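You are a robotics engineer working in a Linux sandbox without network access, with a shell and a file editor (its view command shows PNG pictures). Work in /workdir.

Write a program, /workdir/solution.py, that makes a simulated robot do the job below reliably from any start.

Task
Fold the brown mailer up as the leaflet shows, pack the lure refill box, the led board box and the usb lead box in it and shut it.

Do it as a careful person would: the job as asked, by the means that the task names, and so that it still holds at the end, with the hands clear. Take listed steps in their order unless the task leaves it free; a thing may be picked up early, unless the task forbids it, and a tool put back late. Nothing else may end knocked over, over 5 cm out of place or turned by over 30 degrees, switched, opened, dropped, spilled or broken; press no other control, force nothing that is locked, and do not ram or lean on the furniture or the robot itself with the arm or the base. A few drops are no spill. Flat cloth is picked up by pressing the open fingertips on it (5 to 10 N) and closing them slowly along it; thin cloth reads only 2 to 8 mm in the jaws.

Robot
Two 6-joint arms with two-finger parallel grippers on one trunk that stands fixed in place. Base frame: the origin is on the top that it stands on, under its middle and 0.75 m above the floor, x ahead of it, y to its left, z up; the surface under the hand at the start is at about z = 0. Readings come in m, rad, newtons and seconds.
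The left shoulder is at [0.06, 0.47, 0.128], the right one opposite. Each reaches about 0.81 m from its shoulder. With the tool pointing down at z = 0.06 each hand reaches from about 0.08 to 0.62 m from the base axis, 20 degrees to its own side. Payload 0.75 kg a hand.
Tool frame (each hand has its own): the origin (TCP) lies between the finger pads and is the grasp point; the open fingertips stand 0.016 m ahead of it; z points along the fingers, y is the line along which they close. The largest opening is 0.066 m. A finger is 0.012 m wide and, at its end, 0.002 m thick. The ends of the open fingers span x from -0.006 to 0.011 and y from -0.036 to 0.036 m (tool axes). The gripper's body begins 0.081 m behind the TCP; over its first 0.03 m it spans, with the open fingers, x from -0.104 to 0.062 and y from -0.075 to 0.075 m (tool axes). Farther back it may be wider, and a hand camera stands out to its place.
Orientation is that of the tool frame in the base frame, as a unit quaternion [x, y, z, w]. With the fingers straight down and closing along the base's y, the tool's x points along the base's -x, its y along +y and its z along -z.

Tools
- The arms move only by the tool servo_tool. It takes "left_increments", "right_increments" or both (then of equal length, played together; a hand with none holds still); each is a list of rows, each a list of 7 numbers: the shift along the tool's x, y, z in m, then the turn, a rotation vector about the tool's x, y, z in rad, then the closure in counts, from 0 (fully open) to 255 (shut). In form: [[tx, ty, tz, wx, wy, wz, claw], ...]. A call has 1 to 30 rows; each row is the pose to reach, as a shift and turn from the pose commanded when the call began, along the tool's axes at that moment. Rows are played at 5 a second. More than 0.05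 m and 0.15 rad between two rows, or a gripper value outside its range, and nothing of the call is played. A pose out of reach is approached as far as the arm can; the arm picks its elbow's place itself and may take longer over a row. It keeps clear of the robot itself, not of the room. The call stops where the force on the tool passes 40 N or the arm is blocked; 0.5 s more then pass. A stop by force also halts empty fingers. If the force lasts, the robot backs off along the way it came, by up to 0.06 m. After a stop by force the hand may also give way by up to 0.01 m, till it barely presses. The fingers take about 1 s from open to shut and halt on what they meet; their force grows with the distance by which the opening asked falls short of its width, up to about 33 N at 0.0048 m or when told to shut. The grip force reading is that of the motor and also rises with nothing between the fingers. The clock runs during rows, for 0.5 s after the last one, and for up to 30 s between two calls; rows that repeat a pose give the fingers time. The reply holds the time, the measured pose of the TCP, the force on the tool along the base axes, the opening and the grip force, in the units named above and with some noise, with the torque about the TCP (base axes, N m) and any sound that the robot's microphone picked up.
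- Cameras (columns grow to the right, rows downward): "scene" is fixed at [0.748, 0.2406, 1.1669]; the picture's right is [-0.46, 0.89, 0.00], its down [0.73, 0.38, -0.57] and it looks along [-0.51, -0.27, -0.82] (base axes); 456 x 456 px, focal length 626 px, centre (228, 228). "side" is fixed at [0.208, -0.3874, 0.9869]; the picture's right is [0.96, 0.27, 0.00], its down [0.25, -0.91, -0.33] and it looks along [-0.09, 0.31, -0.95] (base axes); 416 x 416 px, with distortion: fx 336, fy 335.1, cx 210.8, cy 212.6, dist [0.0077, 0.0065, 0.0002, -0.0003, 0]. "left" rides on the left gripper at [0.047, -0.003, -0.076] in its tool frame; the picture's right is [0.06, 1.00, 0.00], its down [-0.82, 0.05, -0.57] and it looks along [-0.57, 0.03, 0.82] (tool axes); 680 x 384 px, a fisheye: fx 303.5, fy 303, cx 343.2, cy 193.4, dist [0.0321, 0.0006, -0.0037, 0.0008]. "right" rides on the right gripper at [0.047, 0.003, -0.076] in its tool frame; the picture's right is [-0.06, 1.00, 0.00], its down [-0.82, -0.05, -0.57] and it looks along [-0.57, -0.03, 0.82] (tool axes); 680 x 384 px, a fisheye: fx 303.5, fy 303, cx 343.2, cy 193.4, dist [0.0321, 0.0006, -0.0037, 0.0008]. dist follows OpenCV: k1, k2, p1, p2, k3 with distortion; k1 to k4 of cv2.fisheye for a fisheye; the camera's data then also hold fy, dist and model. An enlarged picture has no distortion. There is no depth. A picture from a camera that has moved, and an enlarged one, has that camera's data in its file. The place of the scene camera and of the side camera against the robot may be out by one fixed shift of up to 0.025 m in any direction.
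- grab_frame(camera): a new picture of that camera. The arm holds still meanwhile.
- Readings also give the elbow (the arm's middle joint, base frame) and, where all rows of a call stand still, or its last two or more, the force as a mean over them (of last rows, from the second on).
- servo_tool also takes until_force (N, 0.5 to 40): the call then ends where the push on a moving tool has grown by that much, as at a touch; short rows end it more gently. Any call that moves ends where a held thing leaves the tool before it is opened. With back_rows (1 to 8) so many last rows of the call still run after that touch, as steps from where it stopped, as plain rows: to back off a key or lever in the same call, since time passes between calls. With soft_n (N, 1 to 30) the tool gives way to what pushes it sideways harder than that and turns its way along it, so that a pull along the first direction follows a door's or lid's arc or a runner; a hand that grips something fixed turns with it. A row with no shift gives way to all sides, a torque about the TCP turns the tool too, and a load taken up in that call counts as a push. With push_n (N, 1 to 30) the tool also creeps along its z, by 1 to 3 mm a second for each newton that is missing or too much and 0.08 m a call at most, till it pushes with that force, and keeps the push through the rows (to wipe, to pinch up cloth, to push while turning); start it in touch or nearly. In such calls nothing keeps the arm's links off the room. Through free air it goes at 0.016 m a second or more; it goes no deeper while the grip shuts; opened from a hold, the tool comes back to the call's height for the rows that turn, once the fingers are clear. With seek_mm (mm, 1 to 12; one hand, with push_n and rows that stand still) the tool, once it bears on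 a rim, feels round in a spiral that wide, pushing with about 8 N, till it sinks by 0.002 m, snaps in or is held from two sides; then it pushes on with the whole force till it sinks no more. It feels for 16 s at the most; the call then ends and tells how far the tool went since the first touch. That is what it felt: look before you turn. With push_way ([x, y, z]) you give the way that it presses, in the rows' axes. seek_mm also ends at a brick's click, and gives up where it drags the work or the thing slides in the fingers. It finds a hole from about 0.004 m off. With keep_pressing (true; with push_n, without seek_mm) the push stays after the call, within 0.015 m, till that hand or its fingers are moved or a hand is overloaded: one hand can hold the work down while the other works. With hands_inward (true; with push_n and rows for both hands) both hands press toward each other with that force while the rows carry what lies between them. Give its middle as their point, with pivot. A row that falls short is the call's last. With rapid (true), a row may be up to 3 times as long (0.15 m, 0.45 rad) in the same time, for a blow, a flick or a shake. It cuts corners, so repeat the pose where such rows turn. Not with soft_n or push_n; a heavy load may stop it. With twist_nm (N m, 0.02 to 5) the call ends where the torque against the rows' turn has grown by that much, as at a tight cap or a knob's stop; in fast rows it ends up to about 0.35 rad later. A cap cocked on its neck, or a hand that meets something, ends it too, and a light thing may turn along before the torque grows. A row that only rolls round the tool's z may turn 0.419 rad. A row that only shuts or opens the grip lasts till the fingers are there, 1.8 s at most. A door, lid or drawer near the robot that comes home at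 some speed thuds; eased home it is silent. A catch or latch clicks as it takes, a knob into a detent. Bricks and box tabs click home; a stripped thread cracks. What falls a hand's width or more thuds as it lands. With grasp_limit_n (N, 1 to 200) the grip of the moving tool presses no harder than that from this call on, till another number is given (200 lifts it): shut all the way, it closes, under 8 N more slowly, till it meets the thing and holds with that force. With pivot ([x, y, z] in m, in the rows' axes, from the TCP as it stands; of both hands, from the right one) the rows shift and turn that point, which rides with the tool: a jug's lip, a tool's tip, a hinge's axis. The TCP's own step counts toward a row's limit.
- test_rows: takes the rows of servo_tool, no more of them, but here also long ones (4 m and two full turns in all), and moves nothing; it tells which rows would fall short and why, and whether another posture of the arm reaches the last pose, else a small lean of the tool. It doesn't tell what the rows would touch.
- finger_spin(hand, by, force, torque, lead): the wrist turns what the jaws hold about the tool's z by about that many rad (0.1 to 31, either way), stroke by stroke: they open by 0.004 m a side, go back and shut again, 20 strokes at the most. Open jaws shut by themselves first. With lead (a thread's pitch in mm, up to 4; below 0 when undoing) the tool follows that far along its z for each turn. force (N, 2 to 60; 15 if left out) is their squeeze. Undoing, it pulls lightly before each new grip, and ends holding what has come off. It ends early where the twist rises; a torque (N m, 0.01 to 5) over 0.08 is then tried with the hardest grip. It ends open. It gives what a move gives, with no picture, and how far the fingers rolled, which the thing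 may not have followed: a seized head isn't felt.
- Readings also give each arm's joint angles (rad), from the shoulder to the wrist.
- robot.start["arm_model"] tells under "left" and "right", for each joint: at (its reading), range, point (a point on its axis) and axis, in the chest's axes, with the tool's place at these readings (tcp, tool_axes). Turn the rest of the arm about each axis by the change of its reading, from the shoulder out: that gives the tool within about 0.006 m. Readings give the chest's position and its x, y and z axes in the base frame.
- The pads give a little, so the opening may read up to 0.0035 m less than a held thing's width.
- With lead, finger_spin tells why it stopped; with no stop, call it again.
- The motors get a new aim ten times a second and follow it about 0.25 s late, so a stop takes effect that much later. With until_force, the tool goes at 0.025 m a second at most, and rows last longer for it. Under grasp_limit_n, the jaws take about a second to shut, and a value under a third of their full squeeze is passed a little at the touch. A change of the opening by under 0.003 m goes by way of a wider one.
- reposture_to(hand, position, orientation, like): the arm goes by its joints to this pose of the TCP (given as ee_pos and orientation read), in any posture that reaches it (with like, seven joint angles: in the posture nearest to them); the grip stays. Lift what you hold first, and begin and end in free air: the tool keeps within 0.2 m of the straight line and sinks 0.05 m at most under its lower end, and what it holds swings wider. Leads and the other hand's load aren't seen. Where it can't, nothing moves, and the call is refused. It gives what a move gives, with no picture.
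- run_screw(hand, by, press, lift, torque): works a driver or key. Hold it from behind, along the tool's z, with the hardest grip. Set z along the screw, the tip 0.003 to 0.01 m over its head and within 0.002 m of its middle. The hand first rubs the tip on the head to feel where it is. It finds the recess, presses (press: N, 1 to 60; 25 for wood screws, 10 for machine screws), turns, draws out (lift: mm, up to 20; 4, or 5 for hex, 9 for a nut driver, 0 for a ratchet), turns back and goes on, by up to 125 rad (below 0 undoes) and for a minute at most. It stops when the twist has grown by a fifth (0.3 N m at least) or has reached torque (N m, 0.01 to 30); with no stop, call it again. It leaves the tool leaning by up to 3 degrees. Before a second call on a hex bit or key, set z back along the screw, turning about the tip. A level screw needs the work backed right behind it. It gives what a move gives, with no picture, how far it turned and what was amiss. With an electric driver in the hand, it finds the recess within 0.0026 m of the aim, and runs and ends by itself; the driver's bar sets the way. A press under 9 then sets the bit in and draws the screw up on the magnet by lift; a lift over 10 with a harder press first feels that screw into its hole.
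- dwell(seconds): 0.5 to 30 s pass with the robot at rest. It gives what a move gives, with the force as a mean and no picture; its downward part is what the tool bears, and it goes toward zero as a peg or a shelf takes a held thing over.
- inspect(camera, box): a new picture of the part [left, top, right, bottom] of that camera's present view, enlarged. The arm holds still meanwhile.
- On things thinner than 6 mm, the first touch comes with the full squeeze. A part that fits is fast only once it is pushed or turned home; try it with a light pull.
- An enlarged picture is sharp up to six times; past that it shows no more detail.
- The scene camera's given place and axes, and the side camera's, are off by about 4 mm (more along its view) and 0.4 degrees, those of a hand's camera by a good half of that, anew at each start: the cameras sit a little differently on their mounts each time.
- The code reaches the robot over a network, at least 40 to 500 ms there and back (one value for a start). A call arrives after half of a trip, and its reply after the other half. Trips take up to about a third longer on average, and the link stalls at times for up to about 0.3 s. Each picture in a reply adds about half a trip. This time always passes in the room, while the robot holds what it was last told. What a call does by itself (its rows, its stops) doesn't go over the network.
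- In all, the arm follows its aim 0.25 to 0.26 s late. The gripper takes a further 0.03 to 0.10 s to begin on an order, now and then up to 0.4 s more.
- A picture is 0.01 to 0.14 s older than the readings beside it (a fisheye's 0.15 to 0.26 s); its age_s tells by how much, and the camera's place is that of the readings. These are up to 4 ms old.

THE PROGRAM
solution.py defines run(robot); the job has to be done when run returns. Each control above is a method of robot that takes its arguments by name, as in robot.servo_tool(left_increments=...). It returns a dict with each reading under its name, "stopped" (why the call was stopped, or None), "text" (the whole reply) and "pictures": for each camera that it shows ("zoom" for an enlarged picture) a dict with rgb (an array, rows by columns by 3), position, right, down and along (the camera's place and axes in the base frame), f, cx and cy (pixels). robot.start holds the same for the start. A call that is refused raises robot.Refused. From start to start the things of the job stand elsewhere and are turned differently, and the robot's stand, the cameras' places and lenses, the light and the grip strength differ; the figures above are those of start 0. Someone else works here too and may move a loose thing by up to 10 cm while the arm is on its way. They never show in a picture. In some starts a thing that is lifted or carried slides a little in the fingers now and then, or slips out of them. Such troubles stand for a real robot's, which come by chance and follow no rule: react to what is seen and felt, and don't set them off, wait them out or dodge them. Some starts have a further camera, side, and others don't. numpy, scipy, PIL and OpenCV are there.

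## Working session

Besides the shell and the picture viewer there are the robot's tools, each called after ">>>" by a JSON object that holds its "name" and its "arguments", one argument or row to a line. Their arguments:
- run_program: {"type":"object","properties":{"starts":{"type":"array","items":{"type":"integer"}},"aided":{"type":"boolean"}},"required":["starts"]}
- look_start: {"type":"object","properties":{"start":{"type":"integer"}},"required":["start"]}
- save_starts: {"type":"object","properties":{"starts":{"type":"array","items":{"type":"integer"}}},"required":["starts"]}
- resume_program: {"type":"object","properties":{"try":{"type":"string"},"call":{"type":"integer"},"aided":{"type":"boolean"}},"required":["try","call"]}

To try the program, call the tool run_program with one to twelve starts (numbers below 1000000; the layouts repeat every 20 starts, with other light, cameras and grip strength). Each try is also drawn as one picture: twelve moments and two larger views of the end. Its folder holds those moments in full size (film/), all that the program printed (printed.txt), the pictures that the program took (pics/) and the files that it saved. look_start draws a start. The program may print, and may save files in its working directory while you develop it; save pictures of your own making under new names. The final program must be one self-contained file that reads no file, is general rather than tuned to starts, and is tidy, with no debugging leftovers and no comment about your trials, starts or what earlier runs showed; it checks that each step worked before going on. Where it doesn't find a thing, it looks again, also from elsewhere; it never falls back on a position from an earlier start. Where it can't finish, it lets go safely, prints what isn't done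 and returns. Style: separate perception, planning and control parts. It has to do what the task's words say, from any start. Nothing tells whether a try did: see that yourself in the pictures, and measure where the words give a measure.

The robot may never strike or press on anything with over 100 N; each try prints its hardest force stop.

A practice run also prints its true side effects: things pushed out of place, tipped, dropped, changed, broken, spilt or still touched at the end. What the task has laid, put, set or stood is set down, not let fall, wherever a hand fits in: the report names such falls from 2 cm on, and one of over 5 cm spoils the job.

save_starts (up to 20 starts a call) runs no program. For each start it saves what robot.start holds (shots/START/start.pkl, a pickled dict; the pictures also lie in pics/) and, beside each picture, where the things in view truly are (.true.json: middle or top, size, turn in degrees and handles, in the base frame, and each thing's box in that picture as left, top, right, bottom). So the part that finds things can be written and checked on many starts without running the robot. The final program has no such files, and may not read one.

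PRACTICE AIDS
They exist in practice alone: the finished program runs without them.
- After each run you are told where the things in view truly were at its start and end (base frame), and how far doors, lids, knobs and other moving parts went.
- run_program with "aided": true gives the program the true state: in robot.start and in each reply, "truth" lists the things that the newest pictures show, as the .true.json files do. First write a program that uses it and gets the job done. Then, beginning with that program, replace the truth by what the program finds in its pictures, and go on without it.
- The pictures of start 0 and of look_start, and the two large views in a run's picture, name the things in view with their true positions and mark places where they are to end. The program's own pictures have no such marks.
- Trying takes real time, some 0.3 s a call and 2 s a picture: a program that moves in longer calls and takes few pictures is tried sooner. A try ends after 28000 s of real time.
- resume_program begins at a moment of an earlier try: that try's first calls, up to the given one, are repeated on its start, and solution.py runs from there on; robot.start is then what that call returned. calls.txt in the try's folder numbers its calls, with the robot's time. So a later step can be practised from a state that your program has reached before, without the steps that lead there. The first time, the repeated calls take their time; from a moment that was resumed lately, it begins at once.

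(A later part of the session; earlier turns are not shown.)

```bash
cd /workdir; cat src/a_geometry.py src/b_mailer.py
```

```text
"""Fold a roll-end mailer from its flat blank, pack three small boxes in it and shut it.

Lengths are in millimetres and angles in radians, unless a name or call says degrees.
Poses are 4 x 4 matrices in the robot's base frame.
"""
import functools
import heapq
import itertools
from collections import namedtuple

import cv2
import numpy as np
from scipy import fft, ndimage, optimize, sparse
from scipy.sparse import csgraph
from scipy.spatial.distance import cdist
from scipy.spatial.transform import Rotation

# ======================================================================================
# Geometry
# ======================================================================================

X, Y, Z = np.eye(3)
rad = np.radians


def vec(*values):
    return np.array(values, float)


def unit(v):
    v = np.asarray(v, float)
    return v / (np.linalg.norm(v, axis=-1, keepdims=True) + 1e-12)


def scaled(factors, vectors):
    return np.asarray(factors)[..., None] * vectors


def wrap(angle):
    return (angle + np.pi) % (2 * np.pi) - np.pi


def turn(rotvec):
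    """Rotation matrix of a rotation vector."""
    return cv2.Rodrigues(np.asarray(rotvec, float))[0]


def rotvec(R):
    return Rotation.from_matrix(R[:3, :3]).as_rotvec()


def pose(R=np.eye(3), p=(0, 0, 0)):
    T = np.eye(4)
    T[:3, :3] = R
    T[:3, 3] = p
    return T


def planar(x, y, yaw):
    return pose(turn(Z * yaw), (x, y, 0))


def heading(T):
    return np.arctan2(T[1, 0], T[0, 0])


def inverse(T):
    return pose(T[:3, :3].T, -T[:3, :3].T @ T[:3, 3])


def apply(T, points):
    return np.asarray(points, float) @ T[:3, :3].T + T[:3, 3]


def about(point, axis, angle):
    """The motion that turns space about a line."""
    R = turn(np.asarray(axis) * angle)
    return pose(R, point - R @ point)


def nudged(T, step):
    """T shifted by step[:3] and turned about its own origin by step[3:], in base axes."""
    return pose(turn(step[3:]) @ T[:3, :3], T[:3, 3] + step[:3])


def blend(A, B, share):
    return nudged(A, share * difference(A, B))


def difference(A, B):
    return np.concatenate([B[:3, 3] - A[:3, 3], rotvec(B[:3, :3] @ A[:3, :3].T)])


def axes(z, y):
    """Orientation with this z axis and its y axis as near to y as can be."""
    z = unit(z)
    y = unit(y - z * (y @ z))
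    return np.column_stack([np.cross(y, z), y, z])


class Polygon:
    """A convex figure in the plane."""

    def __init__(self, points):
        self.outline = cv2.convexHull(np.array(points, np.float32))[:, 0].astype(float)
        sides = unit(np.roll(self.outline, -1, 0) - self.outline)
        self.normals = np.column_stack([sides[:, 1], -sides[:, 0]])
        self.offsets = np.sum(self.normals * self.outline, 1)

    def beyond(self, xy):
        """How far points lie outside it (negative inside)."""
        return (xy @ self.normals.T - self.offsets).max(-1)


# ======================================================================================
# The mailer: a tree of stiff panels joined by creases
# ======================================================================================
# Mailer frame: origin under the middle of the floor, x to the right, y toward the lid.

CARD = 3.0
FRONT_Y, BACK_Y, LID_Y, TUCK_Y, TUCK_END = -56.5, 56.5, 119.5, 229.1, 285.4
OUTER_X, TOP_X, INNER_X, INNER_END = 93.3, 156.5, 163.2, 223.7
EAR_X, EAR_END, WING_X, WING_END = 90.0, 142.0, 82.0, 135.8
WALL = 63.0


class Panel(Polygon):
    """A convex piece of card, given where it lies in the flat blank."""

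    def __init__(self, parent, hinge, outward, outline):
        super().__init__(outline)
        self.parent = parent
        self.hinge = vec(*hinge, CARD / 2)
        self.outward = vec(*outward, 0)
        self.axis = np.cross(self.outward, Z)
        self.length = np.max((self.outline - hinge) @ outward)


def make_panels():
    def both_x(half):
        return half + [(-x, y) for x, y in half[::-1]]

    def both_y(half):
        return half + [(x, -y) for x, y in half[::-1]]

    panels = {
        "floor": Panel(None, (0, 0), (0, 1), both_x([(OUTER_X, FRONT_Y), (OUTER_X, BACK_Y)])),
        "front": Panel("floor", (0, FRONT_Y), (0, -1), both_x([(EAR_X, FRONT_Y), (EAR_X, FRONT_Y - WALL)])),
        "back": Panel("floor", (0, BACK_Y), (0, 1), both_x([(EAR_X, BACK_Y), (EAR_X, LID_Y)])),
        "lid": Panel("back", (0, LID_Y), (0, 1), both_x([(WING_X, LID_Y), (WING_X, TUCK_Y)])),
        "tuck": Panel("lid", (0, TUCK_Y), (0, 1), both_x(
            [(77.2, TUCK_Y), (77.2, 263.5), (75.5, 272), (70.7, 279), (63.5, 283.7), (55, TUCK_END)])),
    }
    ear = [(EAR_X, 60.3), (138, 60.3), (EAR_END, 64), (EAR_END, 101.5), (117.5, 115.5), (EAR_X, 117.3)]
    wing = [(WING_X, 122), (90, 123), (98, 126.5), (109, 134), (118, 143), (127, 154), (WING_END, 168),
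            (WING_END, 203), (WING_X, 221.5)]
    for s in (-1, 1):
        def add(name, parent, x, outline):
            panels[name, s] = Panel(parent, (s * x, 0), (s, 0), [(s * u, v) for u, v in outline])

        add("front ear", "front", EAR_X, [(x, -y) for x, y in ear])
        add("back ear", "back", EAR_X, ear)
        add("wing", "lid", WING_X, wing)
        add("outer", "floor", OUTER_X, both_y([(OUTER_X, 57.5), (TOP_X, 57.5)]))
        add("top", ("outer", s), TOP_X, both_y([(TOP_X, 53.7), (INNER_X, 53.7)]))
        add("inner", ("top", s), INNER_X, both_y([(INNER_X, 53.7), (INNER_END, 50.7)]))
    return panels


PANELS = make_panels()
NAMES = list(PANELS)
CREASES = NAMES[1:]


class Mailer:
    """Where the mailer stands and how far each crease is folded."""

    def __init__(self, place, folds=None):
        self.place = place
        self.folds = dict(folds or dict.fromkeys(CREASES, 0.0))

    def folded(self, changes):
        return Mailer(self.place, {**self.folds, **changes})

    def moved(self, place):
        return Mailer(place, self.folds)

    def frames(self):
        """For each panel, the motion from the flat blank to where it is now."""
        frames = {"floor": self.place}
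        for name in CREASES:
            panel = PANELS[name]
            frames[name] = frames[panel.parent] @ about(panel.hinge, panel.axis, self.folds[name])
        return frames
```

```bash
cd /workdir; cat src/c_robot.py src/e_planning.py
```

```text
# ======================================================================================
# The robot: kinematics and shape
# ======================================================================================

SHOULDERS = {"left": vec(60, 470, 128), "right": vec(60, -470, 128)}
OTHER = {"left": "right", "right": "left"}
UPPER_ARM, FOREARM, HAND, CROOK = 305.9, 300.0, 199.7, 0.1974
JOINT_LOW = vec(-2.2, -1.3, 0.38, -2.75, 0.22, -2.85)
JOINT_HIGH = vec(2.2, 1.17, 2.85, 2.75, 2.1, 2.85)
OPEN, TIP, TIP_X = 66.0, 16.0, 1.7
CAMERA_AT, CAMERA_LOOKS = vec(47, 0, -76), vec(-0.57, 0, 0.82)


def spin(axis, angles):
    """A stack of rotations about the y (1) or z (2) axis."""
    i, j = (axis + 1) % 3, (axis + 2) % 3
    R = np.zeros(np.shape(angles) + (3, 3))
    R[..., axis, axis] = 1
    R[..., i, i] = R[..., j, j] = np.cos(angles)
    R[..., j, i] = np.sin(angles)
    R[..., i, j] = -R[..., j, i]
    return R


def stack_poses(R, p):
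    T = np.zeros(np.broadcast_shapes(R.shape[:-2], p.shape[:-1]) + (4, 4))
    T[..., :3, :3], T[..., :3, 3], T[..., 3, 3] = R, p, 1
    return T


def links(q):
    """Tool pose, elbow, wrist and joint axes in the shoulder's frame, for any stack of joint angles."""
    q = np.moveaxis(np.asarray(q), -1, 0)
    waist = spin(2, q[0])
    elbow = UPPER_ARM * (waist @ spin(1, q[1] + CROOK))[..., 2]
    fore = waist @ spin(1, q[1] + q[2])
    wrist = elbow + FOREARM * fore[..., 2]
    rolled = fore @ spin(2, q[3])
    R = rolled @ spin(1, q[4]) @ spin(2, q[5])
    hinges = [waist[..., 2], waist[..., 1], waist[..., 1], fore[..., 2], rolled[..., 1], R[..., 2]]
    return stack_poses(R, wrist + HAND * R[..., 2]), elbow, wrist, hinges


def solve_joints(T):
    """Joint angles for tool poses in the shoulder's frame; too far a pose gives a straight elbow."""
    w = T[..., :3, 3] - HAND * T[..., :3, 2]
    out = np.hypot(w[..., 0], w[..., 1])
    bend = np.arccos(np.clip((out ** 2 + w[..., 2] ** 2 - UPPER_ARM ** 2 - FOREARM ** 2)
                             / (2 * UPPER_ARM * FOREARM), -1, 1))
    lean = np.arctan2(out, w[..., 2]) - np.arctan2(FOREARM * np.sin(bend), UPPER_ARM + FOREARM * np.cos(bend))
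    waist = np.arctan2(w[..., 1], w[..., 0])
    Q = np.swapaxes(spin(2, waist) @ spin(1, lean + bend), -1, -2) @ T[..., :3, :3]
    return np.stack([waist, lean - CROOK, bend + CROOK, np.arctan2(Q[..., 1, 2], Q[..., 0, 2]),
                     np.arccos(np.clip(Q[..., 2, 2], -1, 1)), np.arctan2(Q[..., 2, 1], -Q[..., 2, 0])], -1)


def joint_room(q):
    """How far the joint that is nearest to the end of its working range is from it."""
    return np.minimum(q - JOINT_LOW, JOINT_HIGH - q).min(-1)


class Chain:
    """One arm as it truly is: errors of the joints' zeros, of its base and of its camera's mount."""

    SPREAD = vec(.02, .015, .015, .08, .04, .05, 5, 5, 3, .007, .007, .002, 2.5, 2.5, 2.5, .005, .005, .005)

    def __init__(self, side, errors=np.zeros(18)):
        self.side, self.errors = side, errors
        self.zeros = errors[:6]
        self.nominal = pose(p=SHOULDERS[side])
        self.base = nudged(self.nominal, errors[6:12])

    def tool(self, q):
        return self.base @ links(q)[0]

    def joints(self, T):
        return solve_joints(inverse(self.base) @ T)

    def camera(self, read_q, read_pose):
        """The true pose of the hand's camera, from the joints and camera pose as they were read."""
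        mount = inverse(self.nominal @ links(read_q)[0]) @ read_pose
        return self.tool(read_q + self.zeros) @ nudged(mount, self.errors[12:])

    def spheres(self, q):
        """Centres of the balls that cover upper arm and forearm; their radii are ARM_RADII."""
        _, elbow, wrist, _ = links(q)
        shares = np.linspace(0.2, 1, 7)[:, None]
        elbow, wrist = elbow[..., None, :], wrist[..., None, :]
        return apply(self.base, np.concatenate([shares * elbow, elbow + shares * (wrist - elbow)], -2))


ARM_RADII = vec(55, 50, 45, 45, 55, 65, 65, 50, 45, 45, 45, 45, 45, 45)


class Frustum:
    """A convex piece of the hand between two rectangles (x from, x to, y from, y to, depth behind the tips)."""

    def __init__(self, near, far):
        ends = [[(x, y, TIP - s) for x, y in ((x0, y0), (x1, y0), (x1, y1), (x0, y1))] for x0, x1, y0, y1, s in (near, far)]
        a, b = np.array(ends, float)
        self.corners = np.vstack([a, b])
        flanks = np.cross(b - a, np.roll(a, -1, 0) - a)
        self.normals = np.vstack([unit(flanks), Z, -Z])
        self.offsets = np.sum(self.normals * np.vstack([a, a[0], b[0]]), 1)
        rims = np.vstack([a, (a + np.roll(a, -1, 0)) / 2]), np.vstack([b, (b + np.roll(b, -1, 0)) / 2])
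        self.skin = np.vstack([rims[0] + share * (rims[1] - rims[0]) for share in (0, 0.5, 1)])


FINGERS = [Frustum(*[(x0, x1, *sorted((0, s * y)), depth) for x0, x1, y, depth in ends])
           for s in (-1, 1) for ends in (((-4.3, 7.7, 2.3, 0), (-28, 30, 25, 60)), ((-28, 30, 25, 60), (-26, 26, 36, 97)))]
FINGER_SIDES = vec(-1, -1, 1, 1)
PALM = [Frustum((-24, 24, -75, 75, 95), (-28, 28, -60, 60, 140)),
        Frustum((-30, 30, -38, 38, 140), (-30, 30, -38, 38, 215)),
        Frustum((28, 64, -18, 18, 78), (20, 64, -18, 18, 125)),
        Frustum((-108, -55, -25, 25, 102), (-116, -28, -25, 25, 160))]
PIECES = FINGERS + PALM
PIECE_SLIDES = np.concatenate([FINGER_SIDES / 2, np.zeros(len(PALM))])[:, None] * Y
PIECE_NORMALS = np.array([piece.normals for piece in PIECES])
PIECE_OFFSETS = np.array([piece.offsets for piece in PIECES])
PIECE_CORNERS = np.array([piece.corners for piece in PIECES])
PIECE_SKINS = np.array([piece.skin for piece in PIECES])


POLE_LOW, POLE_HIGH, POLE_RADIUS, FOOT_RADIUS = vec(0, 0, 95), vec(-240, 0, 800), 20.0, 47.0
BASE_RADIUS, PLATE_RADIUS = 72.0, 108.0


def piece_offsets(opening):
    return PIECE_OFFSETS + opening * np.sum(PIECE_NORMALS * PIECE_SLIDES[:, None], -1)


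def hand_skin(T, opening):
    """Points on the hand's surface, by piece, for any stack of tool poses."""
    local = PIECE_SKINS + np.asarray(opening)[..., None, None, None] * PIECE_SLIDES[:, None]
    return local @ np.swapaxes(T[..., None, :3, :3], -1, -2) + T[..., None, None, :3, 3]


def hand_lows(T, opening):
    """The height of the lowest corner of each piece of the hand, for a row of tool poses."""
    return ((PIECE_CORNERS + opening * PIECE_SLIDES[:, None]) @ T[:, 2, :3].T).min(1).T + T[:, 2, 3:]


def hand_distances(T, opening, points):
    """For each piece of the hand and each point, about how far they are apart (negative inside)."""
    normals = PIECE_NORMALS @ T[:3, :3].T
    offsets = (piece_offsets(opening) + normals @ T[:3, 3]).astype(np.float32)
    heights = normals.reshape(-1, 3).astype(np.float32) @ points.T.astype(np.float32)
    return (heights.reshape(*offsets.shape, -1) - offsets[..., None]).max(1)


class Body:
    """An arm in a row of postures."""

    def __init__(self, chain, q, openings):
        self.tools, self.balls = chain.tool(q), chain.spheres(q)
        self.openings = np.broadcast_to(openings, len(q))
        self.skins = hand_skin(self.tools, self.openings).reshape(len(q), -1, 3)

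    def gaps(self, other):
        """For each posture, the gap to the other arm in its only one."""
        skin, balls = other.skins[0], other.balls[0]
        gaps = np.minimum.reduce([
            (cdist(self.balls.reshape(-1, 3), balls) - ARM_RADII).min(1).reshape(self.balls.shape[:2]) - ARM_RADII,
            cdist(self.balls.reshape(-1, 3), skin[::3]).min(1).reshape(self.balls.shape[:2]) - ARM_RADII]).min(1)
        coarse = self.skins[:, ::3]
        gaps = np.minimum(gaps, (cdist(coarse.reshape(-1, 3), balls) - ARM_RADII).reshape(len(gaps), -1).min(1))
        near = np.linalg.norm((self.tools - other.tools) @ vec(0, 0, -90, 1), axis=1) < 330
        for i in np.flatnonzero(near):
            gaps[i] = min(gaps[i], hand_distances(self.tools[i], self.openings[i], skin).min(),
                          hand_distances(other.tools[0], other.openings[0], self.skins[i]).min())
        return gaps


# ======================================================================================
# Planning
# ======================================================================================

NO_FORCE = np.zeros(3)
Key = namedtuple("Key", "tool opening force squeeze", defaults=(NO_FORCE, 0.0))


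def dense(keys, stride, swivel):
    """The keys with more put between them, so that no step shifts or turns the tool by more than given."""
    out = [keys[0]]
    for a, b in zip(keys, keys[1:]):
        step = difference(a.tool, b.tool)
        count = int(np.ceil(max(np.linalg.norm(step[:3]) / stride, np.linalg.norm(step[3:]) / swivel,
                                np.linalg.norm(b.force - a.force) / 5, abs(b.opening - a.opening) / 9, 1e-3)))
        for share in np.arange(1, count + 1) / count:
            out.append(Key(nudged(a.tool, share * step), *(u + share * (v - u) for u, v in zip(a[1:], b[1:]))))
    return out


def joint_path(waypoints, stride, swivel):
    """Joint angles along straight lines in joint space, spaced by the tool's shift and turn."""
    out = [waypoints[0]]
    for a, b in zip(waypoints, waypoints[1:]):
        shares = np.linspace(0, 1, 41)
        T = links(a + shares[:, None] * (b - a))[0]
        shift = np.linalg.norm(np.diff(T[:, :3, 3], axis=0), axis=1)
        angle = np.arccos(np.clip((np.sum(T[1:, :3, :3] * T[:-1, :3, :3], (1, 2)) - 1) / 2, -1, 1))
        length = np.cumsum([0, *np.maximum(np.maximum(shift / stride, angle / swivel), np.abs(b - a).max() / 40 / 0.15)])
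        count = max(1, int(np.ceil(length[-1])))
        out += [a + share * (b - a) for share in np.interp(np.arange(1, count + 1) / count * length[-1], length, shares)]
    return np.array(out)


def make_card_points(spacing=7.0):
    """Points that cover the blank, and the panel of each."""
    grid = np.stack(np.meshgrid(np.arange(-224, 225, spacing), np.arange(-119, 286, spacing)), -1).reshape(-1, 2)
    points, panels = [EDGES.point], [EDGES.panel]
    for index, panel in enumerate(PANELS.values()):
        inside = np.vstack([grid[panel.beyond(grid) < -2], panel.outline])
        points.append(np.column_stack([inside, np.full(len(inside), CARD / 2)]))
        panels.append(np.full(len(inside), index))
    return np.vstack(points), np.concatenate(panels)


CARD_POINTS, CARD_PANELS = make_card_points()


def card_points(frames):
    T = np.array([frames[name] for name in NAMES])[CARD_PANELS]
    return np.einsum("nij,nj->ni", T[:, :3, :3], CARD_POINTS) + T[:, :3, 3]


def box_gap(points, half):
    excess = np.abs(points) - half
    return np.linalg.norm(np.maximum(excess, 0), axis=-1) + np.minimum(excess.max(-1), 0)


def post_gap(points, centre, radius, height):
    return np.maximum(np.linalg.norm(points[..., :2] - centre[:2], axis=-1) - radius, points[..., 2] - height)


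class Room:
    """The things that stay where they are. Gaps are measured from any stack of points."""

    CELL, CORNER, CELLS = 6.0, vec(-300, -620, 3), (190, 207, 60)

    def __init__(self, board=None, leaflet=None, table=None):
        self.board, self.leaflet, self.table = board, leaflet, table

    @staticmethod
    def pole_gap(points):
        way = unit(POLE_HIGH - POLE_LOW)
        offset = points - POLE_LOW
        shaft = np.linalg.norm(offset - np.maximum(offset @ way, 0)[..., None] * way, axis=-1) - POLE_RADIUS
        return np.minimum(shaft, post_gap(points, POLE_LOW, FOOT_RADIUS, POLE_LOW[2]))

    @staticmethod
    def base_gap(points):
        points = np.concatenate([points[..., :1], np.abs(points[..., 1:2]), points[..., 2:]], -1)
        shoulder = SHOULDERS["left"]
        return np.minimum.reduce([post_gap(points, shoulder, BASE_RADIUS, 170), post_gap(points, shoulder, PLATE_RADIUS, 25),
                                  box_gap(points - (shoulder * vec(1, 1, 0) - 135 * X), vec(75, 55, 75))])

    def things_gap(self, points):
        gap = np.full(points.shape[:-1], 500.0)
        if self.board is not None:
            local = apply(inverse(self.board), points)
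            gap = np.minimum(box_gap(local, BOARD_SIZE * vec(0.5, 0.5, 1)), box_gap(local, vec(52, 128, 30)))
        if self.leaflet is not None:
            local = apply(inverse(self.leaflet), points)
            slope = local @ unit(vec(0, -LEAFLET_SIZE[2], LEAFLET_SIZE[1])) - LEAFLET_SIZE[1:].prod() / 2 / np.hypot(*LEAFLET_SIZE[1:])
            gap = np.minimum(gap, np.maximum(box_gap(local, LEAFLET_SIZE * vec(0.5, 0.5, 1)), slope) - 10)
        return gap

    def gap(self, points):
        """The robot keeps some distance from itself, which counts as part of it."""
        return np.minimum(np.minimum(self.pole_gap(points), self.base_gap(points)) - 15, self.things_gap(points))

    def field(self):
        """The gap on a grid. Card that lies flat passes under the pole's foot, so the lowest layer leaves that out."""
        points = np.moveaxis(np.indices(self.CELLS, np.float32), 0, -1) * self.CELL + self.CORNER
        field = np.array([self.gap(layer) for layer in points], np.float32)
        field[:, :, 0] = np.minimum(self.base_gap(points[:, :, 0]), self.things_gap(points[:, :, 0]))
        return field

    def coarse_gap(self, points):
        cells = np.moveaxis((points - self.CORNER) / self.CELL + 0.5, -1, 0).astype(int)
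        return self.field.ravel()[np.ravel_multi_index(cells, self.CELLS, mode="clip")]

    def card_gap(self, places, points):
        """For a stack of places: how far these points of the mailer are from the fixed things."""
        points = points[np.unique(np.round(points / 22), axis=0, return_index=True)[1]]
        return np.concatenate([self.coarse_gap(points @ np.swapaxes(part[:, :3, :3], 1, 2) + part[:, None, :3, 3]).min(1)
                               for part in np.array_split(places, len(places) // 1000 + 1)])

    def support(self, places, spots):
        """For a stack of places: how far these spots of the mailer's plane lie within the table's rim."""
        xy = spots @ np.swapaxes(places[:, :2, :2], 1, 2) + places[:, None, :2, 3]
        return -self.table.beyond(xy).max(1)

    def arm_gap(self, chain, q, opening, coarse=False):
        """For a stack of postures: how far hand and arm are from the fixed things."""
        skin, balls = hand_skin(chain.tool(q), opening), chain.spheres(q)
        arm = np.minimum(np.minimum(self.pole_gap(balls) - 15, self.things_gap(balls)), balls[..., 2]) - ARM_RADII
        return np.minimum((self.coarse_gap if coarse else self.gap)(skin).min((-1, -2)), arm.min(-1))


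class Surroundings:
    """All that one arm has to keep clear of while it travels: room, table, card and the other arm."""

    def __init__(self, chain, room, card, other):
        self.chain, self.room, self.card, self.other = chain, room, card, other

    def gaps(self, path, opening):
        body = Body(self.chain, path, opening)
        gaps = np.minimum.reduce([self.room.arm_gap(self.chain, path, opening), body.skins[..., 2].min(1), body.gaps(self.other) - 15])
        for i, (T, balls) in enumerate(zip(body.tools, body.balls) if len(self.card) else ()):
            gaps[i] = min(gaps[i], hand_distances(T, opening, self.card).min(),
                          (cdist(self.card[::5], balls[6:]) - ARM_RADII[6:]).min())
        return gaps

    def passable(self, waypoints, opening, ends):
        """Whether the way keeps 25 mm clear; near its ends it may be as tight as they are."""
        for stride in (70, 20):
            path = joint_path(waypoints, stride, stride / 200)
            travel = np.cumsum([0, *np.linalg.norm(np.diff(self.chain.tool(path)[:, :3, 3], axis=0), axis=1)])
            needed = np.minimum(np.minimum(ends[0] - 2 + 0.15 * travel, ends[1] - 2 + 0.15 * (travel[-1] - travel)), 25)
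            if np.any(self.gaps(path, opening) < needed):
                return False
        return True

    def route(self, start, goal, opening):
        """Waypoints in joint space from start to goal, or None."""
        ends = self.gaps(np.array([start, goal]), opening)
        rng = np.random.default_rng(0)

        def drawn_off(q, up, back):
            T = self.chain.tool(q)
            return np.clip(self.chain.joints(nudged(T, vec(*(up * Z - back * T[:3, 2]), 0, 0, 0))), JOINT_LOW, JOINT_HIGH)

        def ways_out(q):
            tucked = q - vec(0, 0.45, -0.3, 0, 0, 0)
            return [[], [drawn_off(q, 60, 0)], [drawn_off(q, 30, 60)], [drawn_off(q, 150, 0)], [drawn_off(q, 90, 90)],
                    [drawn_off(q, 40, 30), np.clip(tucked, JOINT_LOW, JOINT_HIGH)]]

        options = [a + b[::-1] for a in ways_out(start) for b in ways_out(goal)]
        for _ in range(150):
            high = (start + goal) / 2 + rng.normal(0, [0.5, 0.2, 0.3, 0.4, 0.3, 0.5]) - vec(0, 0.6, 0, 0, 0, 0)
            a, b = (ways_out(q)[rng.integers(6)] for q in (start, goal))
            options.append(a + [np.clip(high, JOINT_LOW, JOINT_HIGH)] + b[::-1])
        options = [[start, *vias, goal] for vias in options]
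        for waypoints in sorted(options, key=lambda w: np.abs(np.diff(w, axis=0) * vec(2, 2, 2, 1, 1, 0.6)).max(1).sum()):
            if self.passable(waypoints, opening, ends):
                return waypoints[1:]
        return None


def viewpoints(chain, target, distances, tilts, count, rng):
    """Postures in which the hand's camera looks at the target."""
    azimuth, roll = rng.uniform(-np.pi, np.pi, (2, count))
    tilt = rad(rng.uniform(*tilts, count))
    camera = spin(2, azimuth) @ spin(1, np.pi - tilt) @ spin(2, roll)
    R = camera @ turn(Y * np.arctan2(-CAMERA_LOOKS[0], CAMERA_LOOKS[2]) * 0.75)
    eye = target - rng.uniform(*distances, (count, 1)) * camera[..., 2]
    q = chain.joints(stack_poses(R, eye - R @ CAMERA_AT))
    return q[joint_room(q) > 0.05]
```

```bash
cd /workdir; cat src/e_strokes.py src/e_tslides.py
```

```text
# ---- Strokes: what a hand does to the mailer, laid out in the mailer's own frame ----

class Shape:
    """The mailer folded in some way, in its own frame."""

    def __init__(self, folds):
        self.folds = folds
        self.frames = Mailer(np.eye(4), folds).frames()

    def degrees(self, name):
        return np.degrees(self.folds[name])

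    def but(self, changes):
        """The same with some creases at other angles, given in degrees."""
        return Shape({**self.folds, **{name: rad(angle) for name, angle in changes.items()}})

    def toward(self, changes, count):
        """The shapes on the way from this one to those changes."""
        return [self.but({name: (1 - share) * self.degrees(name) + share * angle for name, angle in changes.items()})
                for share in np.linspace(0, 1, count)]

    def at(self, name, reach, along, depth=0.0):
        """Points given from a panel's hinge: toward its end, along the hinge, and off its middle plane (inward)."""
        panel = PANELS[name]
        return apply(self.frames[name], panel.hinge + scaled(reach, panel.outward) + scaled(along, panel.axis) + scaled(depth, Z))

    def way(self, name, direction):
        return self.frames[name][:3, :3] @ direction

    def cloud(self):
        """Points on the card and their panels; of what lies flat only a few, sunk out of the fingertips' way."""
        points = card_points(self.frames)
        raised = points[:, 2] > 6
        return (np.vstack([points[raised], points[~raised][::40] - 9 * Z]),
                np.append(CARD_PANELS[raised], CARD_PANELS[~raised][::40]))

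    def behind(self, name, R, reach, along, opening=0.0, finger=0, gap=0.0):
        """Where a fingertip is when the finger just touches the panel's outer face there, with its end or flank."""
        normal, spot = self.way(name, Z), self.at(name, reach, along, -CARD / 2)
        rim = apply(self.frames[name], EDGES.point[EDGES.panel == NAMES.index(name)] - CARD / 2 * Z)
        local = ((rim - spot[..., None, :]) @ R + finger_end(opening, finger)[..., None, :]).astype(np.float32)
        depth = tip_extent(R, normal)
        for normals, offsets in list(zip(PIECE_NORMALS, piece_offsets(opening)))[:len(FINGERS):2]:
            slope = (normal @ R @ normals.T).astype(np.float32).T[..., None] + 1e-9
            passes = (offsets.astype(np.float32)[:, None, None] - np.moveaxis(local @ normals.T.astype(np.float32), -1, 0)) / slope
            enters, leaves = np.where(slope < 0, passes, -np.inf).max(0), np.where(slope > 0, passes, np.inf).min(0)
            depth = np.maximum(depth, np.where(enters < leaves, leaves, 0).max(-1))
        return spot - scaled(depth + gap, normal)


Phase = namedtuple("Phase", "leg shape opening force squeeze touching")


class Strokes:
    """Many ways to do one thing: the phases are common to all, the tool's poses differ."""

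    MARGINS = vec(*[2] * len(FINGERS), *[8] * len(PALM))

    def __init__(self, touches, ways, costs):
        self.touches, self.ways, self.costs = np.array([name in touches for name in NAMES]), ways, costs
        self.phases, self.poses, self.verdicts = [], [], {}

    def add(self, leg, shape, R, point, opening, finger=0, force=NO_FORCE, squeeze=0.0, touching=True):
        """A phase with the end of one finger's pad (finger -1 or 1, 0 for between both) at the point."""
        self.poses.append(stack_poses(R, point - (R @ finger_end(opening, finger)[..., None])[..., 0]))
        self.phases.append(Phase(leg, shape, opening, force, squeeze, touching))

    def tools(self):
        return np.stack(self.poses, 1)

    def openings(self):
        return vec(*(phase.opening for phase in self.phases))

    def above_table(self):
        lows = np.min([hand_lows(tools, phase.opening) for tools, phase in zip(self.poses, self.phases)], 0)
        return (lows[:, :len(FINGERS)].min(1) > -1.5) & (lows[:, len(FINGERS):].min(1) > 8)

    def clears(self, index, cloud=None):
        """Whether the hand keeps off all card but what its fingers are to touch."""
        for tool, phase in list(zip(self.tools[index], self.phases))[::-1]:
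            points, panels = cloud or phase.shape.cloud
            gaps = hand_distances(tool, phase.opening, points)
            if phase.touching:
                gaps[:len(FINGERS), self.touches[panels]] = np.inf
            if (gaps.min(1) < self.MARGINS).any():
                return False
        return True

    def sound(self, index):
        if index not in self.verdicts:
            self.verdicts[index] = self.above_table[index] and self.clears(index)
        return self.verdicts[index]

    def swept(self, count=None):
        """The card in all shapes that it takes during the first so many phases."""
        clouds = [shape.cloud for shape in {id(phase.shape): phase.shape for phase in self.phases[:count]}.values()]
        points, panels = (np.concatenate(part) for part in zip(*clouds))
        kept = np.unique(np.round(points / 7) @ vec(1, 1e3, 1e6), return_index=True)[1]
        return points[kept], panels[kept]

    def keys(self, index, place, *legs):
        return [Key(place @ tool, phase.opening, place[:3, :3] @ phase.force, phase.squeeze)
                for tool, phase in zip(self.tools[index], self.phases) if phase.leg in legs]


def combinations(**options):
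    """All combinations of the options, as a record array."""
    return np.rec.fromarrays([grid.ravel() for grid in np.meshgrid(*options.values())], names=list(options))


def finger_end(opening, finger):
    return vec(TIP_X, 0, TIP) + scaled(finger * opening / 2, Y)


def leaning(outward, out, aside, flip):
    """Tools that close along `outward` and lean that way by `out` and along the crease by `aside` degrees."""
    out, aside = rad(out), rad(aside)
    up = scaled(np.cos(aside), np.cos(out) * Z + np.sin(out) * outward) + scaled(np.sin(aside), np.cross(outward, Z))
    closing = scaled(flip, np.cos(out) * outward - np.sin(out) * Z)
    return np.stack([np.cross(up, closing), closing, -up], -1)


def pointing(azimuth, lean, roll):
    """Tools whose hand leans toward the azimuth; all in degrees."""
    return spin(2, rad(azimuth)) @ spin(1, rad(lean)) @ spin(2, rad(roll)) @ np.diag([-1.0, 1, -1])


def tip_extent(R, direction):
    """How far the shut fingers' end stands out from its middle in a direction."""
    return np.abs(direction @ R) @ vec(6, 2.3, 0)


def settled(degrees):
    """About where a crease comes to rest after being folded so far."""
    return max(0.62 * degrees - 8, 0)


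def scissors(shape, name, places, lean, shut=False):
    """One fingertip stands on a flat panel's crease while the other grips its end; then the hand rolls over.

    A panel that already stands steeply slides up the finger as the jaws shut, till it is pinched.
    """
    panel, start, press = PANELS[name], shape.degrees(name), -14 * Z
    seat = max(panel.length * np.cos(rad(start)) - 59, -1.0 if shut else 0.5)
    leads, leans = np.linspace(start, 90 if shut else start, 4), np.linspace(0, lean, 4)
    after = shape.but({name: settled(leads[-1] + lean)})

    def span(lead):
        return max(panel.length * (np.cos(rad(lead)) - 0.15 * np.sin(rad(lead))) - seat, 2)

    ways = combinations(along=places, aside=(-32, -16, 0, 16, 32), flip=(-1, 1))
    strokes = Strokes([name, panel.parent], ways, np.abs(ways.aside) / 40)
    R, inner = leaning(panel.outward, 2.3 if start < 8 else 0, ways.aside, ways.flip), -ways.flip
    anvil = panel.hinge + scaled(ways.along, panel.axis) + seat * panel.outward + scaled(CARD / 2 + 6 * np.abs(np.sin(rad(ways.aside))), Z)
    wide = min(span(start) + 22, 65)
    strokes.add("near", shape, R, anvil + (14 + panel.length * np.sin(rad(start))) * Z, wide, inner)
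    strokes.add("near", shape, R, anvil + 4 * Z, wide, inner)
    strokes.add("set", shape, R, anvil, wide, inner, press)
    strokes.add("grip", shape, R, anvil, span(start), inner, press, 12)
    for lead, angle in list(zip(leads, leans))[1:]:
        roll, turned = about(panel.hinge, panel.axis, rad(angle)), shape.but({name: lead + angle})
        point = apply(roll, anvil) if seat > 0 else anvil
        strokes.add("fold", turned, roll[:3, :3] @ R, point, span(lead), inner, press, 12)
    R = roll[:3, :3] @ R
    strokes.add("open", turned, R, point, OPEN, inner, press)
    strokes.add("leave", after, R, point + 3 * Z, OPEN, inner)
    strokes.add("leave", after, R, point + 10 * Z - (50 if shut else 20) * R[..., 2], OPEN, inner)
    return strokes


def pinches(shape, name, places, way, back, asides=range(-45, 46, 15), pull=0.0):
    """Pinch a panel's end and lead it through a row of shapes, and then through those in which it springs back."""
    panel = PANELS[name]
    reach, wide = panel.length - 20, 26.0
    ways = combinations(along=places, aside=asides, flip=(-1, 1))
    strokes = Strokes([name], ways, np.abs(ways.aside) / 60)
    held = leaning(panel.outward, 90, ways.aside, ways.flip)
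    R, spot = way[0].way(name, held), shape.at(name, reach, ways.along)
    strokes.add("near", shape, R, spot - scaled(18 + 26 / np.cos(rad(ways.aside)), R[..., 2]), wide, touching=False)
    strokes.add("near", shape, R, spot, wide)
    for leg, shapes in (("grip", way[:1]), ("fold", way[1:]), ("back", back)):
        for led in shapes:
            R, spot = led.way(name, held), led.at(name, reach, ways.along)
            strokes.add(leg, led, R, spot, CARD, force=pull * (leg == "fold") * led.way(panel.parent, panel.outward), squeeze=9)
    strokes.add("open", led, R, spot, wide + 10)
    strokes.add("leave", led, R, spot - 45 * R[..., 2], wide + 10)
    return strokes


def pushes(shape, crease, angle, name, reaches, places):
    """Fold a crease to an angle by pushing on the named panel from behind with the shut fingers."""
    start, hinge = shape.degrees(crease), shape.way(crease, PANELS[crease].axis)
    way, after = shape.toward({crease: angle}, 7), shape.but({crease: max(settled(angle), start)})
    ways = combinations(azimuth=range(0, 360, 24), lean=(12, 28, 44, 58, 72), roll=range(0, 360, 90),
                        follow=(0, 0.4, 0.8), reach=reaches, along=places)

    def turned(pushed):
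        follow = Rotation.from_rotvec(scaled(ways.follow * rad(pushed.degrees(crease) - start), hinge)).as_matrix()
        return follow @ pointing(ways.azimuth, ways.lean, ways.roll)

    fingers = [turned(pushed)[..., 2] for pushed in way]
    facing = np.array([z @ pushed.way(name, Z) for z, pushed in zip(fingers, way)])
    apt = (facing.min(0) > -0.12) & (np.max(fingers, 0)[:, 2] < -0.2)
    ways, facing = ways[apt], facing[:, apt]
    strokes = Strokes([name], ways, ways.lean / 200 + ways.follow / 4 + 0.5 * ramp(facing[[0, -1]], 0.45, -0.1).sum(0))

    def add(leg, pushed, gap=0.0, back=0.0):
        R = turned(pushed)
        strokes.add(leg, pushed, R, pushed.behind(name, R, ways.reach, ways.along, gap=gap) - back * R[..., 2], 0, touching=not gap)

    add("near", shape, 9, 35)
    add("near", shape, 9)
    for pushed in way[1:]:
        add("fold", pushed)
    for pushed in way[-2::-1]:
        if pushed.folds[crease] > after.folds[crease]:
            add("back", pushed)
    add("back", after, 12)
    add("leave", after, 14, 35)
    return strokes


def rolls(shape, s):
    """Raise a side wall and roll its inner wall in: one finger pushes the inner wall round, the other backs the outer."""
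    outer, top, inner, ears = ("outer", s), ("top", s), ("inner", s), [("front ear", s), ("back ear", s)]
    start, bent = shape.degrees(outer), shape.degrees(top) + shape.degrees(inner)
    ways = combinations(along=(-24, -12, 0, 12, 24), aside=(-30, -20, -10, 0, 10, 20, 30), flip=(-1, 1))
    strokes = Strokes([outer, top, inner, *ears], ways, np.abs(ways.aside) / 50 + np.abs(ways.along) / 100)

    def add(leg, raised, rolled, lean, reach, opening=None, gap=0.0, back=0.0):
        share = np.interp(rolled, (bent, 180), (shape.degrees(top) / max(bent, 1), 0.5))
        now = shape.but({outer: raised, top: share * rolled, inner: (1 - share) * rolled, **dict.fromkeys(ears if raised > 80 else (), 90)})
        R = leaning(s * X, lean, ways.aside, ways.flip)
        tip = now.behind(inner, R, reach, ways.along, gap=gap)
        if opening is None:
            opening = min((OUTER_X + 2.5 - np.median(s * tip[:, 0])) / np.cos(rad(lean)), OPEN)
        strokes.add(leg, now, R, tip - back * R[..., 2], opening, -ways.flip, touching=not gap)
        return now, R

    first = np.interp(start + bent, (35, 70), (49, 38))
    add("near", start, bent, 50, first, 0, gap=7, back=30)
    add("near", start, bent, 50, first, 0, gap=7)
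    for raised, give, opening in zip(np.linspace(start, 90, 6)[1:], (12, 18, 20, 20, 22), (0, 0, 15, 40, 60)):
        add("fold", raised, bent + give, 48 - raised / 12, 37, opening)
    add("fold", 90, min(bent + 44, 95), 33, 39)
    add("fold", 90, 104, 26, 40)
    add("finish", 90, 125, 16, 40)
    add("finish", 90, 145, 6, 42)
    done, R = add("finish", 90, 165, 0, 44)
    done = done.but({top: 90, inner: 90})
    middle = done.at(outer, 21, ways.along, (TOP_X - INNER_X) / -2)
    strokes.add("finish", done, R, middle, 10, squeeze=10)
    strokes.add("open", done, R, middle, 30)
    strokes.add("leave", done, R, middle + 60 * Z, 30)
    return strokes


def presses(shape, xs, ys, push=16.0, leans=(0, 16, 32, 46)):
    """Hold the mailer by pressing the shut fingers on card that lies flat."""
    ways = combinations(x=xs, y=ys, azimuth=range(0, 360, 30), lean=leans, roll=range(0, 360, 45))
    ways = ways[(ways.lean > 0) | (ways.azimuth == 0)]
    strokes = Strokes([], ways, ways.lean / 80)
    R = pointing(ways.azimuth, ways.lean, ways.roll)
    tip = np.column_stack([ways.x, ways.y, CARD + tip_extent(R, Z)])
    strokes.add("near", shape, R, tip + 12 * Z - 25 * R[..., 2], 0)
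    strokes.add("near", shape, R, tip + 5 * Z, 0)
    strokes.add("set", shape, R, tip, 0, force=-push * Z)
    return strokes


# ---- Which arm plays which stroke, and where the mailer has to stand for it ----

class Choice(namedtuple("Choice", "cost side strokes index joints")):
    def keys(self, place, *legs):
        return self.strokes.keys(self.index, place, *legs)


Plan = namedtuple("Plan", "cost work hold")


def comfort(q):
    """The cost of playing each row of postures; infinite where the arm cannot."""
    room = joint_room(q).min(-1)
    smooth = np.abs(np.diff(q, axis=-2)).max((-1, -2), initial=0) < 1.3
    return np.where((room > 0) & smooth, 2 * ramp(room, 0.45, 0) ** 2 + ramp(q[..., 4].min(-1), 0.8, 0.2), np.inf)


class Step:
    """The strokes that would do one step, and the holds of which the other hand has to take one."""

    def __init__(self, strokes, holds=None):
        self.strokes, self.holds = strokes, holds
        self.held = sum(phase.leg != "finish" for phase in itertools.takewhile(lambda phase: phase.leg != "finish", strokes.phases))
        self.swept = strokes.swept()
        self.hold_clears = functools.cache(lambda index: holds.above_table[index] and holds.clears(index, self.swept))

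    @staticmethod
    def playable(strokes, chain, place):
        indices = np.flatnonzero(strokes.above_table)
        q = chain.joints(place @ strokes.tools[indices])
        costs = comfort(q) + strokes.costs[indices]
        for i in np.argsort(costs)[:np.isfinite(costs).sum()]:
            yield Choice(costs[i], chain.side, strokes, indices[i], q[i])

    def room_left(self, room, places):
        """How far the moving card stays from the fixed things, and the fingertips from the table's rim."""
        tips = self.strokes.tools[0] @ vec(0, 0, TIP, 1)
        spots = np.vstack([PANELS["floor"].outline, tips[tips[:, 2] < 12, :2]])
        return np.minimum(room.card_gap(places, self.swept[0]), room.support(places, spots) + 20)

    def choose(self, chains, room, place, margin=0):
        """The best stroke and arm for it with the mailer at this place, and a hold that keeps out of its way."""
        def free(choice):
            return room.arm_gap(chains[choice.side], choice.joints, choice.strokes.openings, coarse=True).min() > 10 + margin

        if self.room_left(room, place[None])[0] < 3:
            return None
        options = heapq.merge(*(self.playable(self.strokes, chain, place) for chain in chains.values()), key=lambda c: c.cost)
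        grips, best = {}, None
        for work in itertools.islice((c for c in options if self.strokes.sound(c.index) and free(c)), 10):
            if self.holds is None:
                return Plan(work.cost, work, None)
            if best and work.cost > best.work.cost + 0.3:
                break
            other = OTHER[work.side]
            if other not in grips:
                grips[other] = (c for c in self.playable(self.holds, chains[other], place) if self.hold_clears(c.index) and free(c))
            grips[other], holds = itertools.tee(grips[other])
            body = Body(chains[work.side], work.joints[:self.held], self.strokes.openings[:self.held])
            for hold in itertools.islice(holds, 120):
                if best and work.cost + hold.cost > best.cost:
                    break
                if body.gaps(Body(chains[other], hold.joints[-1:], self.holds.openings[-1:])).min() > 26 + margin:
                    best = Plan(work.cost + hold.cost, work, hold)
        return best

    def promise(self, chains, places):
        """For many places at once, about what the step would cost there if only the arms' reach counted."""
        def least(strokes, good, phases):
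            if strokes is None:
                return dict.fromkeys(chains, 0)
            order = np.random.default_rng(0).permutation(np.flatnonzero(strokes.above_table))
            picked = list(itertools.islice(filter(good, order), 30))
            tools = strokes.tools[picked][:, phases]
            return {side: np.concatenate([
                (comfort(chain.joints(part[:, None, None] @ tools)[..., None, :]).max(-1) + strokes.costs[picked]).min(-1, initial=np.inf)
                for part in np.array_split(places, len(places) // 200 + 1)]) for side, chain in chains.items()}

        last = max(i for i, phase in enumerate(self.strokes.phases) if phase.leg in ("fold", "finish", "set"))
        works, holds = least(self.strokes, self.strokes.sound, [1, (1 + last) // 2, last]), least(self.holds, self.hold_clears, [-1])
        return np.minimum(*(works[side] + holds[OTHER[side]] for side in chains))


class Slides:
    """All places to which the mailer can be slid by its front wall, on a grid through where it stands."""

    STRIDE, TURNS, REGRIP = 20.0, 36, 400.0

    def __init__(self, shape, place, chains, room):
        self.chains, self.room = chains, room
        xs, ys = (np.arange(low, high, self.STRIDE) + (at - low) % self.STRIDE
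                  for at, low, high in zip(place[:2, 3], (0, -330), (480, 330)))
        x, y, yaw = np.meshgrid(xs, ys, heading(place) + np.arange(self.TURNS) * 2 * np.pi / self.TURNS, indexing="ij")
        self.places = stack_poses(spin(2, yaw), np.stack([x, y, 0 * x], -1)).reshape(-1, 4, 4)
        start = np.abs(self.places - place).sum((1, 2)).argmin()
        gaps = room.card_gap(self.places, card_points(shape.frames))
        support = room.support(self.places, PANELS["floor"].outline)
        free = np.flatnonzero((gaps >= min(gaps[start] - 3, 12)) & (support >= min(support[start] - 3, 0)))
        self.strokes = pinches(shape, "front", (-40, 40), [shape], [], (-30, 0, 30))
        self.grips = list(itertools.product(chains, filter(self.strokes.sound, range(len(self.strokes.ways)))))
        nodes = np.full((len(self.grips) + 1, x.size), -1)
        nodes[-1, free] = 0
        for layer, (side, index) in zip(nodes, self.grips):
            q = chains[side].joints(self.places[free] @ self.strokes.tools[index, [0, 2], None])
            able = np.flatnonzero(joint_room(q).min(0) > 0.04)
            layer[free[able[room.arm_gap(chains[side], q[1, able], 30.0, coarse=True) > 10]]] = 0
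        self.layers, self.cells = np.nonzero(nodes == 0)
        nodes[self.layers, self.cells] = np.arange(len(self.cells))
        self.resting = nodes[-1]
        graph = self.graph(nodes.reshape(-1, *x.shape), 1 + 2 * ramp(gaps, 35, 10))
        self.lengths, self.before = csgraph.dijkstra(graph, directed=False, indices=self.resting[start], return_predecessors=True)

    def graph(self, nodes, tightness):
        """Edges between neighbouring places under one grip, and from each grip to the mailer at rest."""
        held, edges = nodes[:-1], []
        for step in list(itertools.product((-1, 0, 1), repeat=3))[14:]:
            padded = np.pad(held, ((0, 0), (1, 1), (1, 1), (0, 0)), constant_values=-1)
            edges.append((np.roll(padded, step, (1, 2, 3))[:, 1:-1, 1:-1], self.STRIDE * np.linalg.norm(step)))
        costs = vec(*(self.REGRIP / 2 + 100 * self.strokes.costs[index] for _, index in self.grips))[:, None, None, None]
        edges.append((np.broadcast_to(nodes[-1], held.shape), costs))
        a, b, weights = [], [], []
        for neighbours, cost in edges:
            linked = (held >= 0) & (neighbours >= 0)
            a.append(held[linked])
            b.append(neighbours[linked])
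            weights.append(np.broadcast_to(cost, held.shape)[linked] * tightness[self.cells[a[-1]]])
        return sparse.csr_matrix((np.concatenate(weights), (np.concatenate(a), np.concatenate(b))), (len(self.cells),) * 2)

    def toward(self, step, limit):
        """The first grip and its row of places on the way to where the step costs less than the limit, or None."""
        cells = np.flatnonzero(self.resting >= 0)
        cells = cells[np.isfinite(self.lengths[self.resting[cells]]) & (self.lengths[self.resting[cells]] > 0)]
        cells = cells[step.room_left(self.room, self.places[cells]) > 12]
        cells = np.random.default_rng(0).permutation(cells)[:3000]
        if not len(cells):
            return None
        efforts = self.lengths[self.resting[cells]] / 900
        hopes = step.promise(self.chains, self.places[cells]) + efforts
        found = []
        for _ in range(40):
            i = hopes.argmin()
            if not np.isfinite(hopes[i]) or len(found) == 4:
                break
            place = self.places[cells[i]]
            plan = step.choose(self.chains, self.room, place, margin=6)
            if plan and plan.cost < limit:
                found.append((plan.cost + efforts[i], cells[i]))
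            apart = np.linalg.norm((self.places[cells] - place)[:, :2] @ np.diag([140, 0, 0, 1.0]), axis=(1, 2))
            hopes = np.where(apart < 40, np.inf, hopes + 0.5 * ramp(apart, 130, 40) * (plan is None))
        if not found:
            return None
        way = [self.resting[min(found)[1]]]
        while self.before[way[-1]] >= 0:
            way.append(self.before[way[-1]])
        way = list(itertools.takewhile(lambda node: self.layers[node] < len(self.grips), way[-2::-1]))
        (side, index), places = self.grips[self.layers[way[0]]], self.places[self.cells[way]]
        return Choice(0, side, self.strokes, index, self.chains[side].joints(places[0] @ self.strokes.tools[index])), places
```

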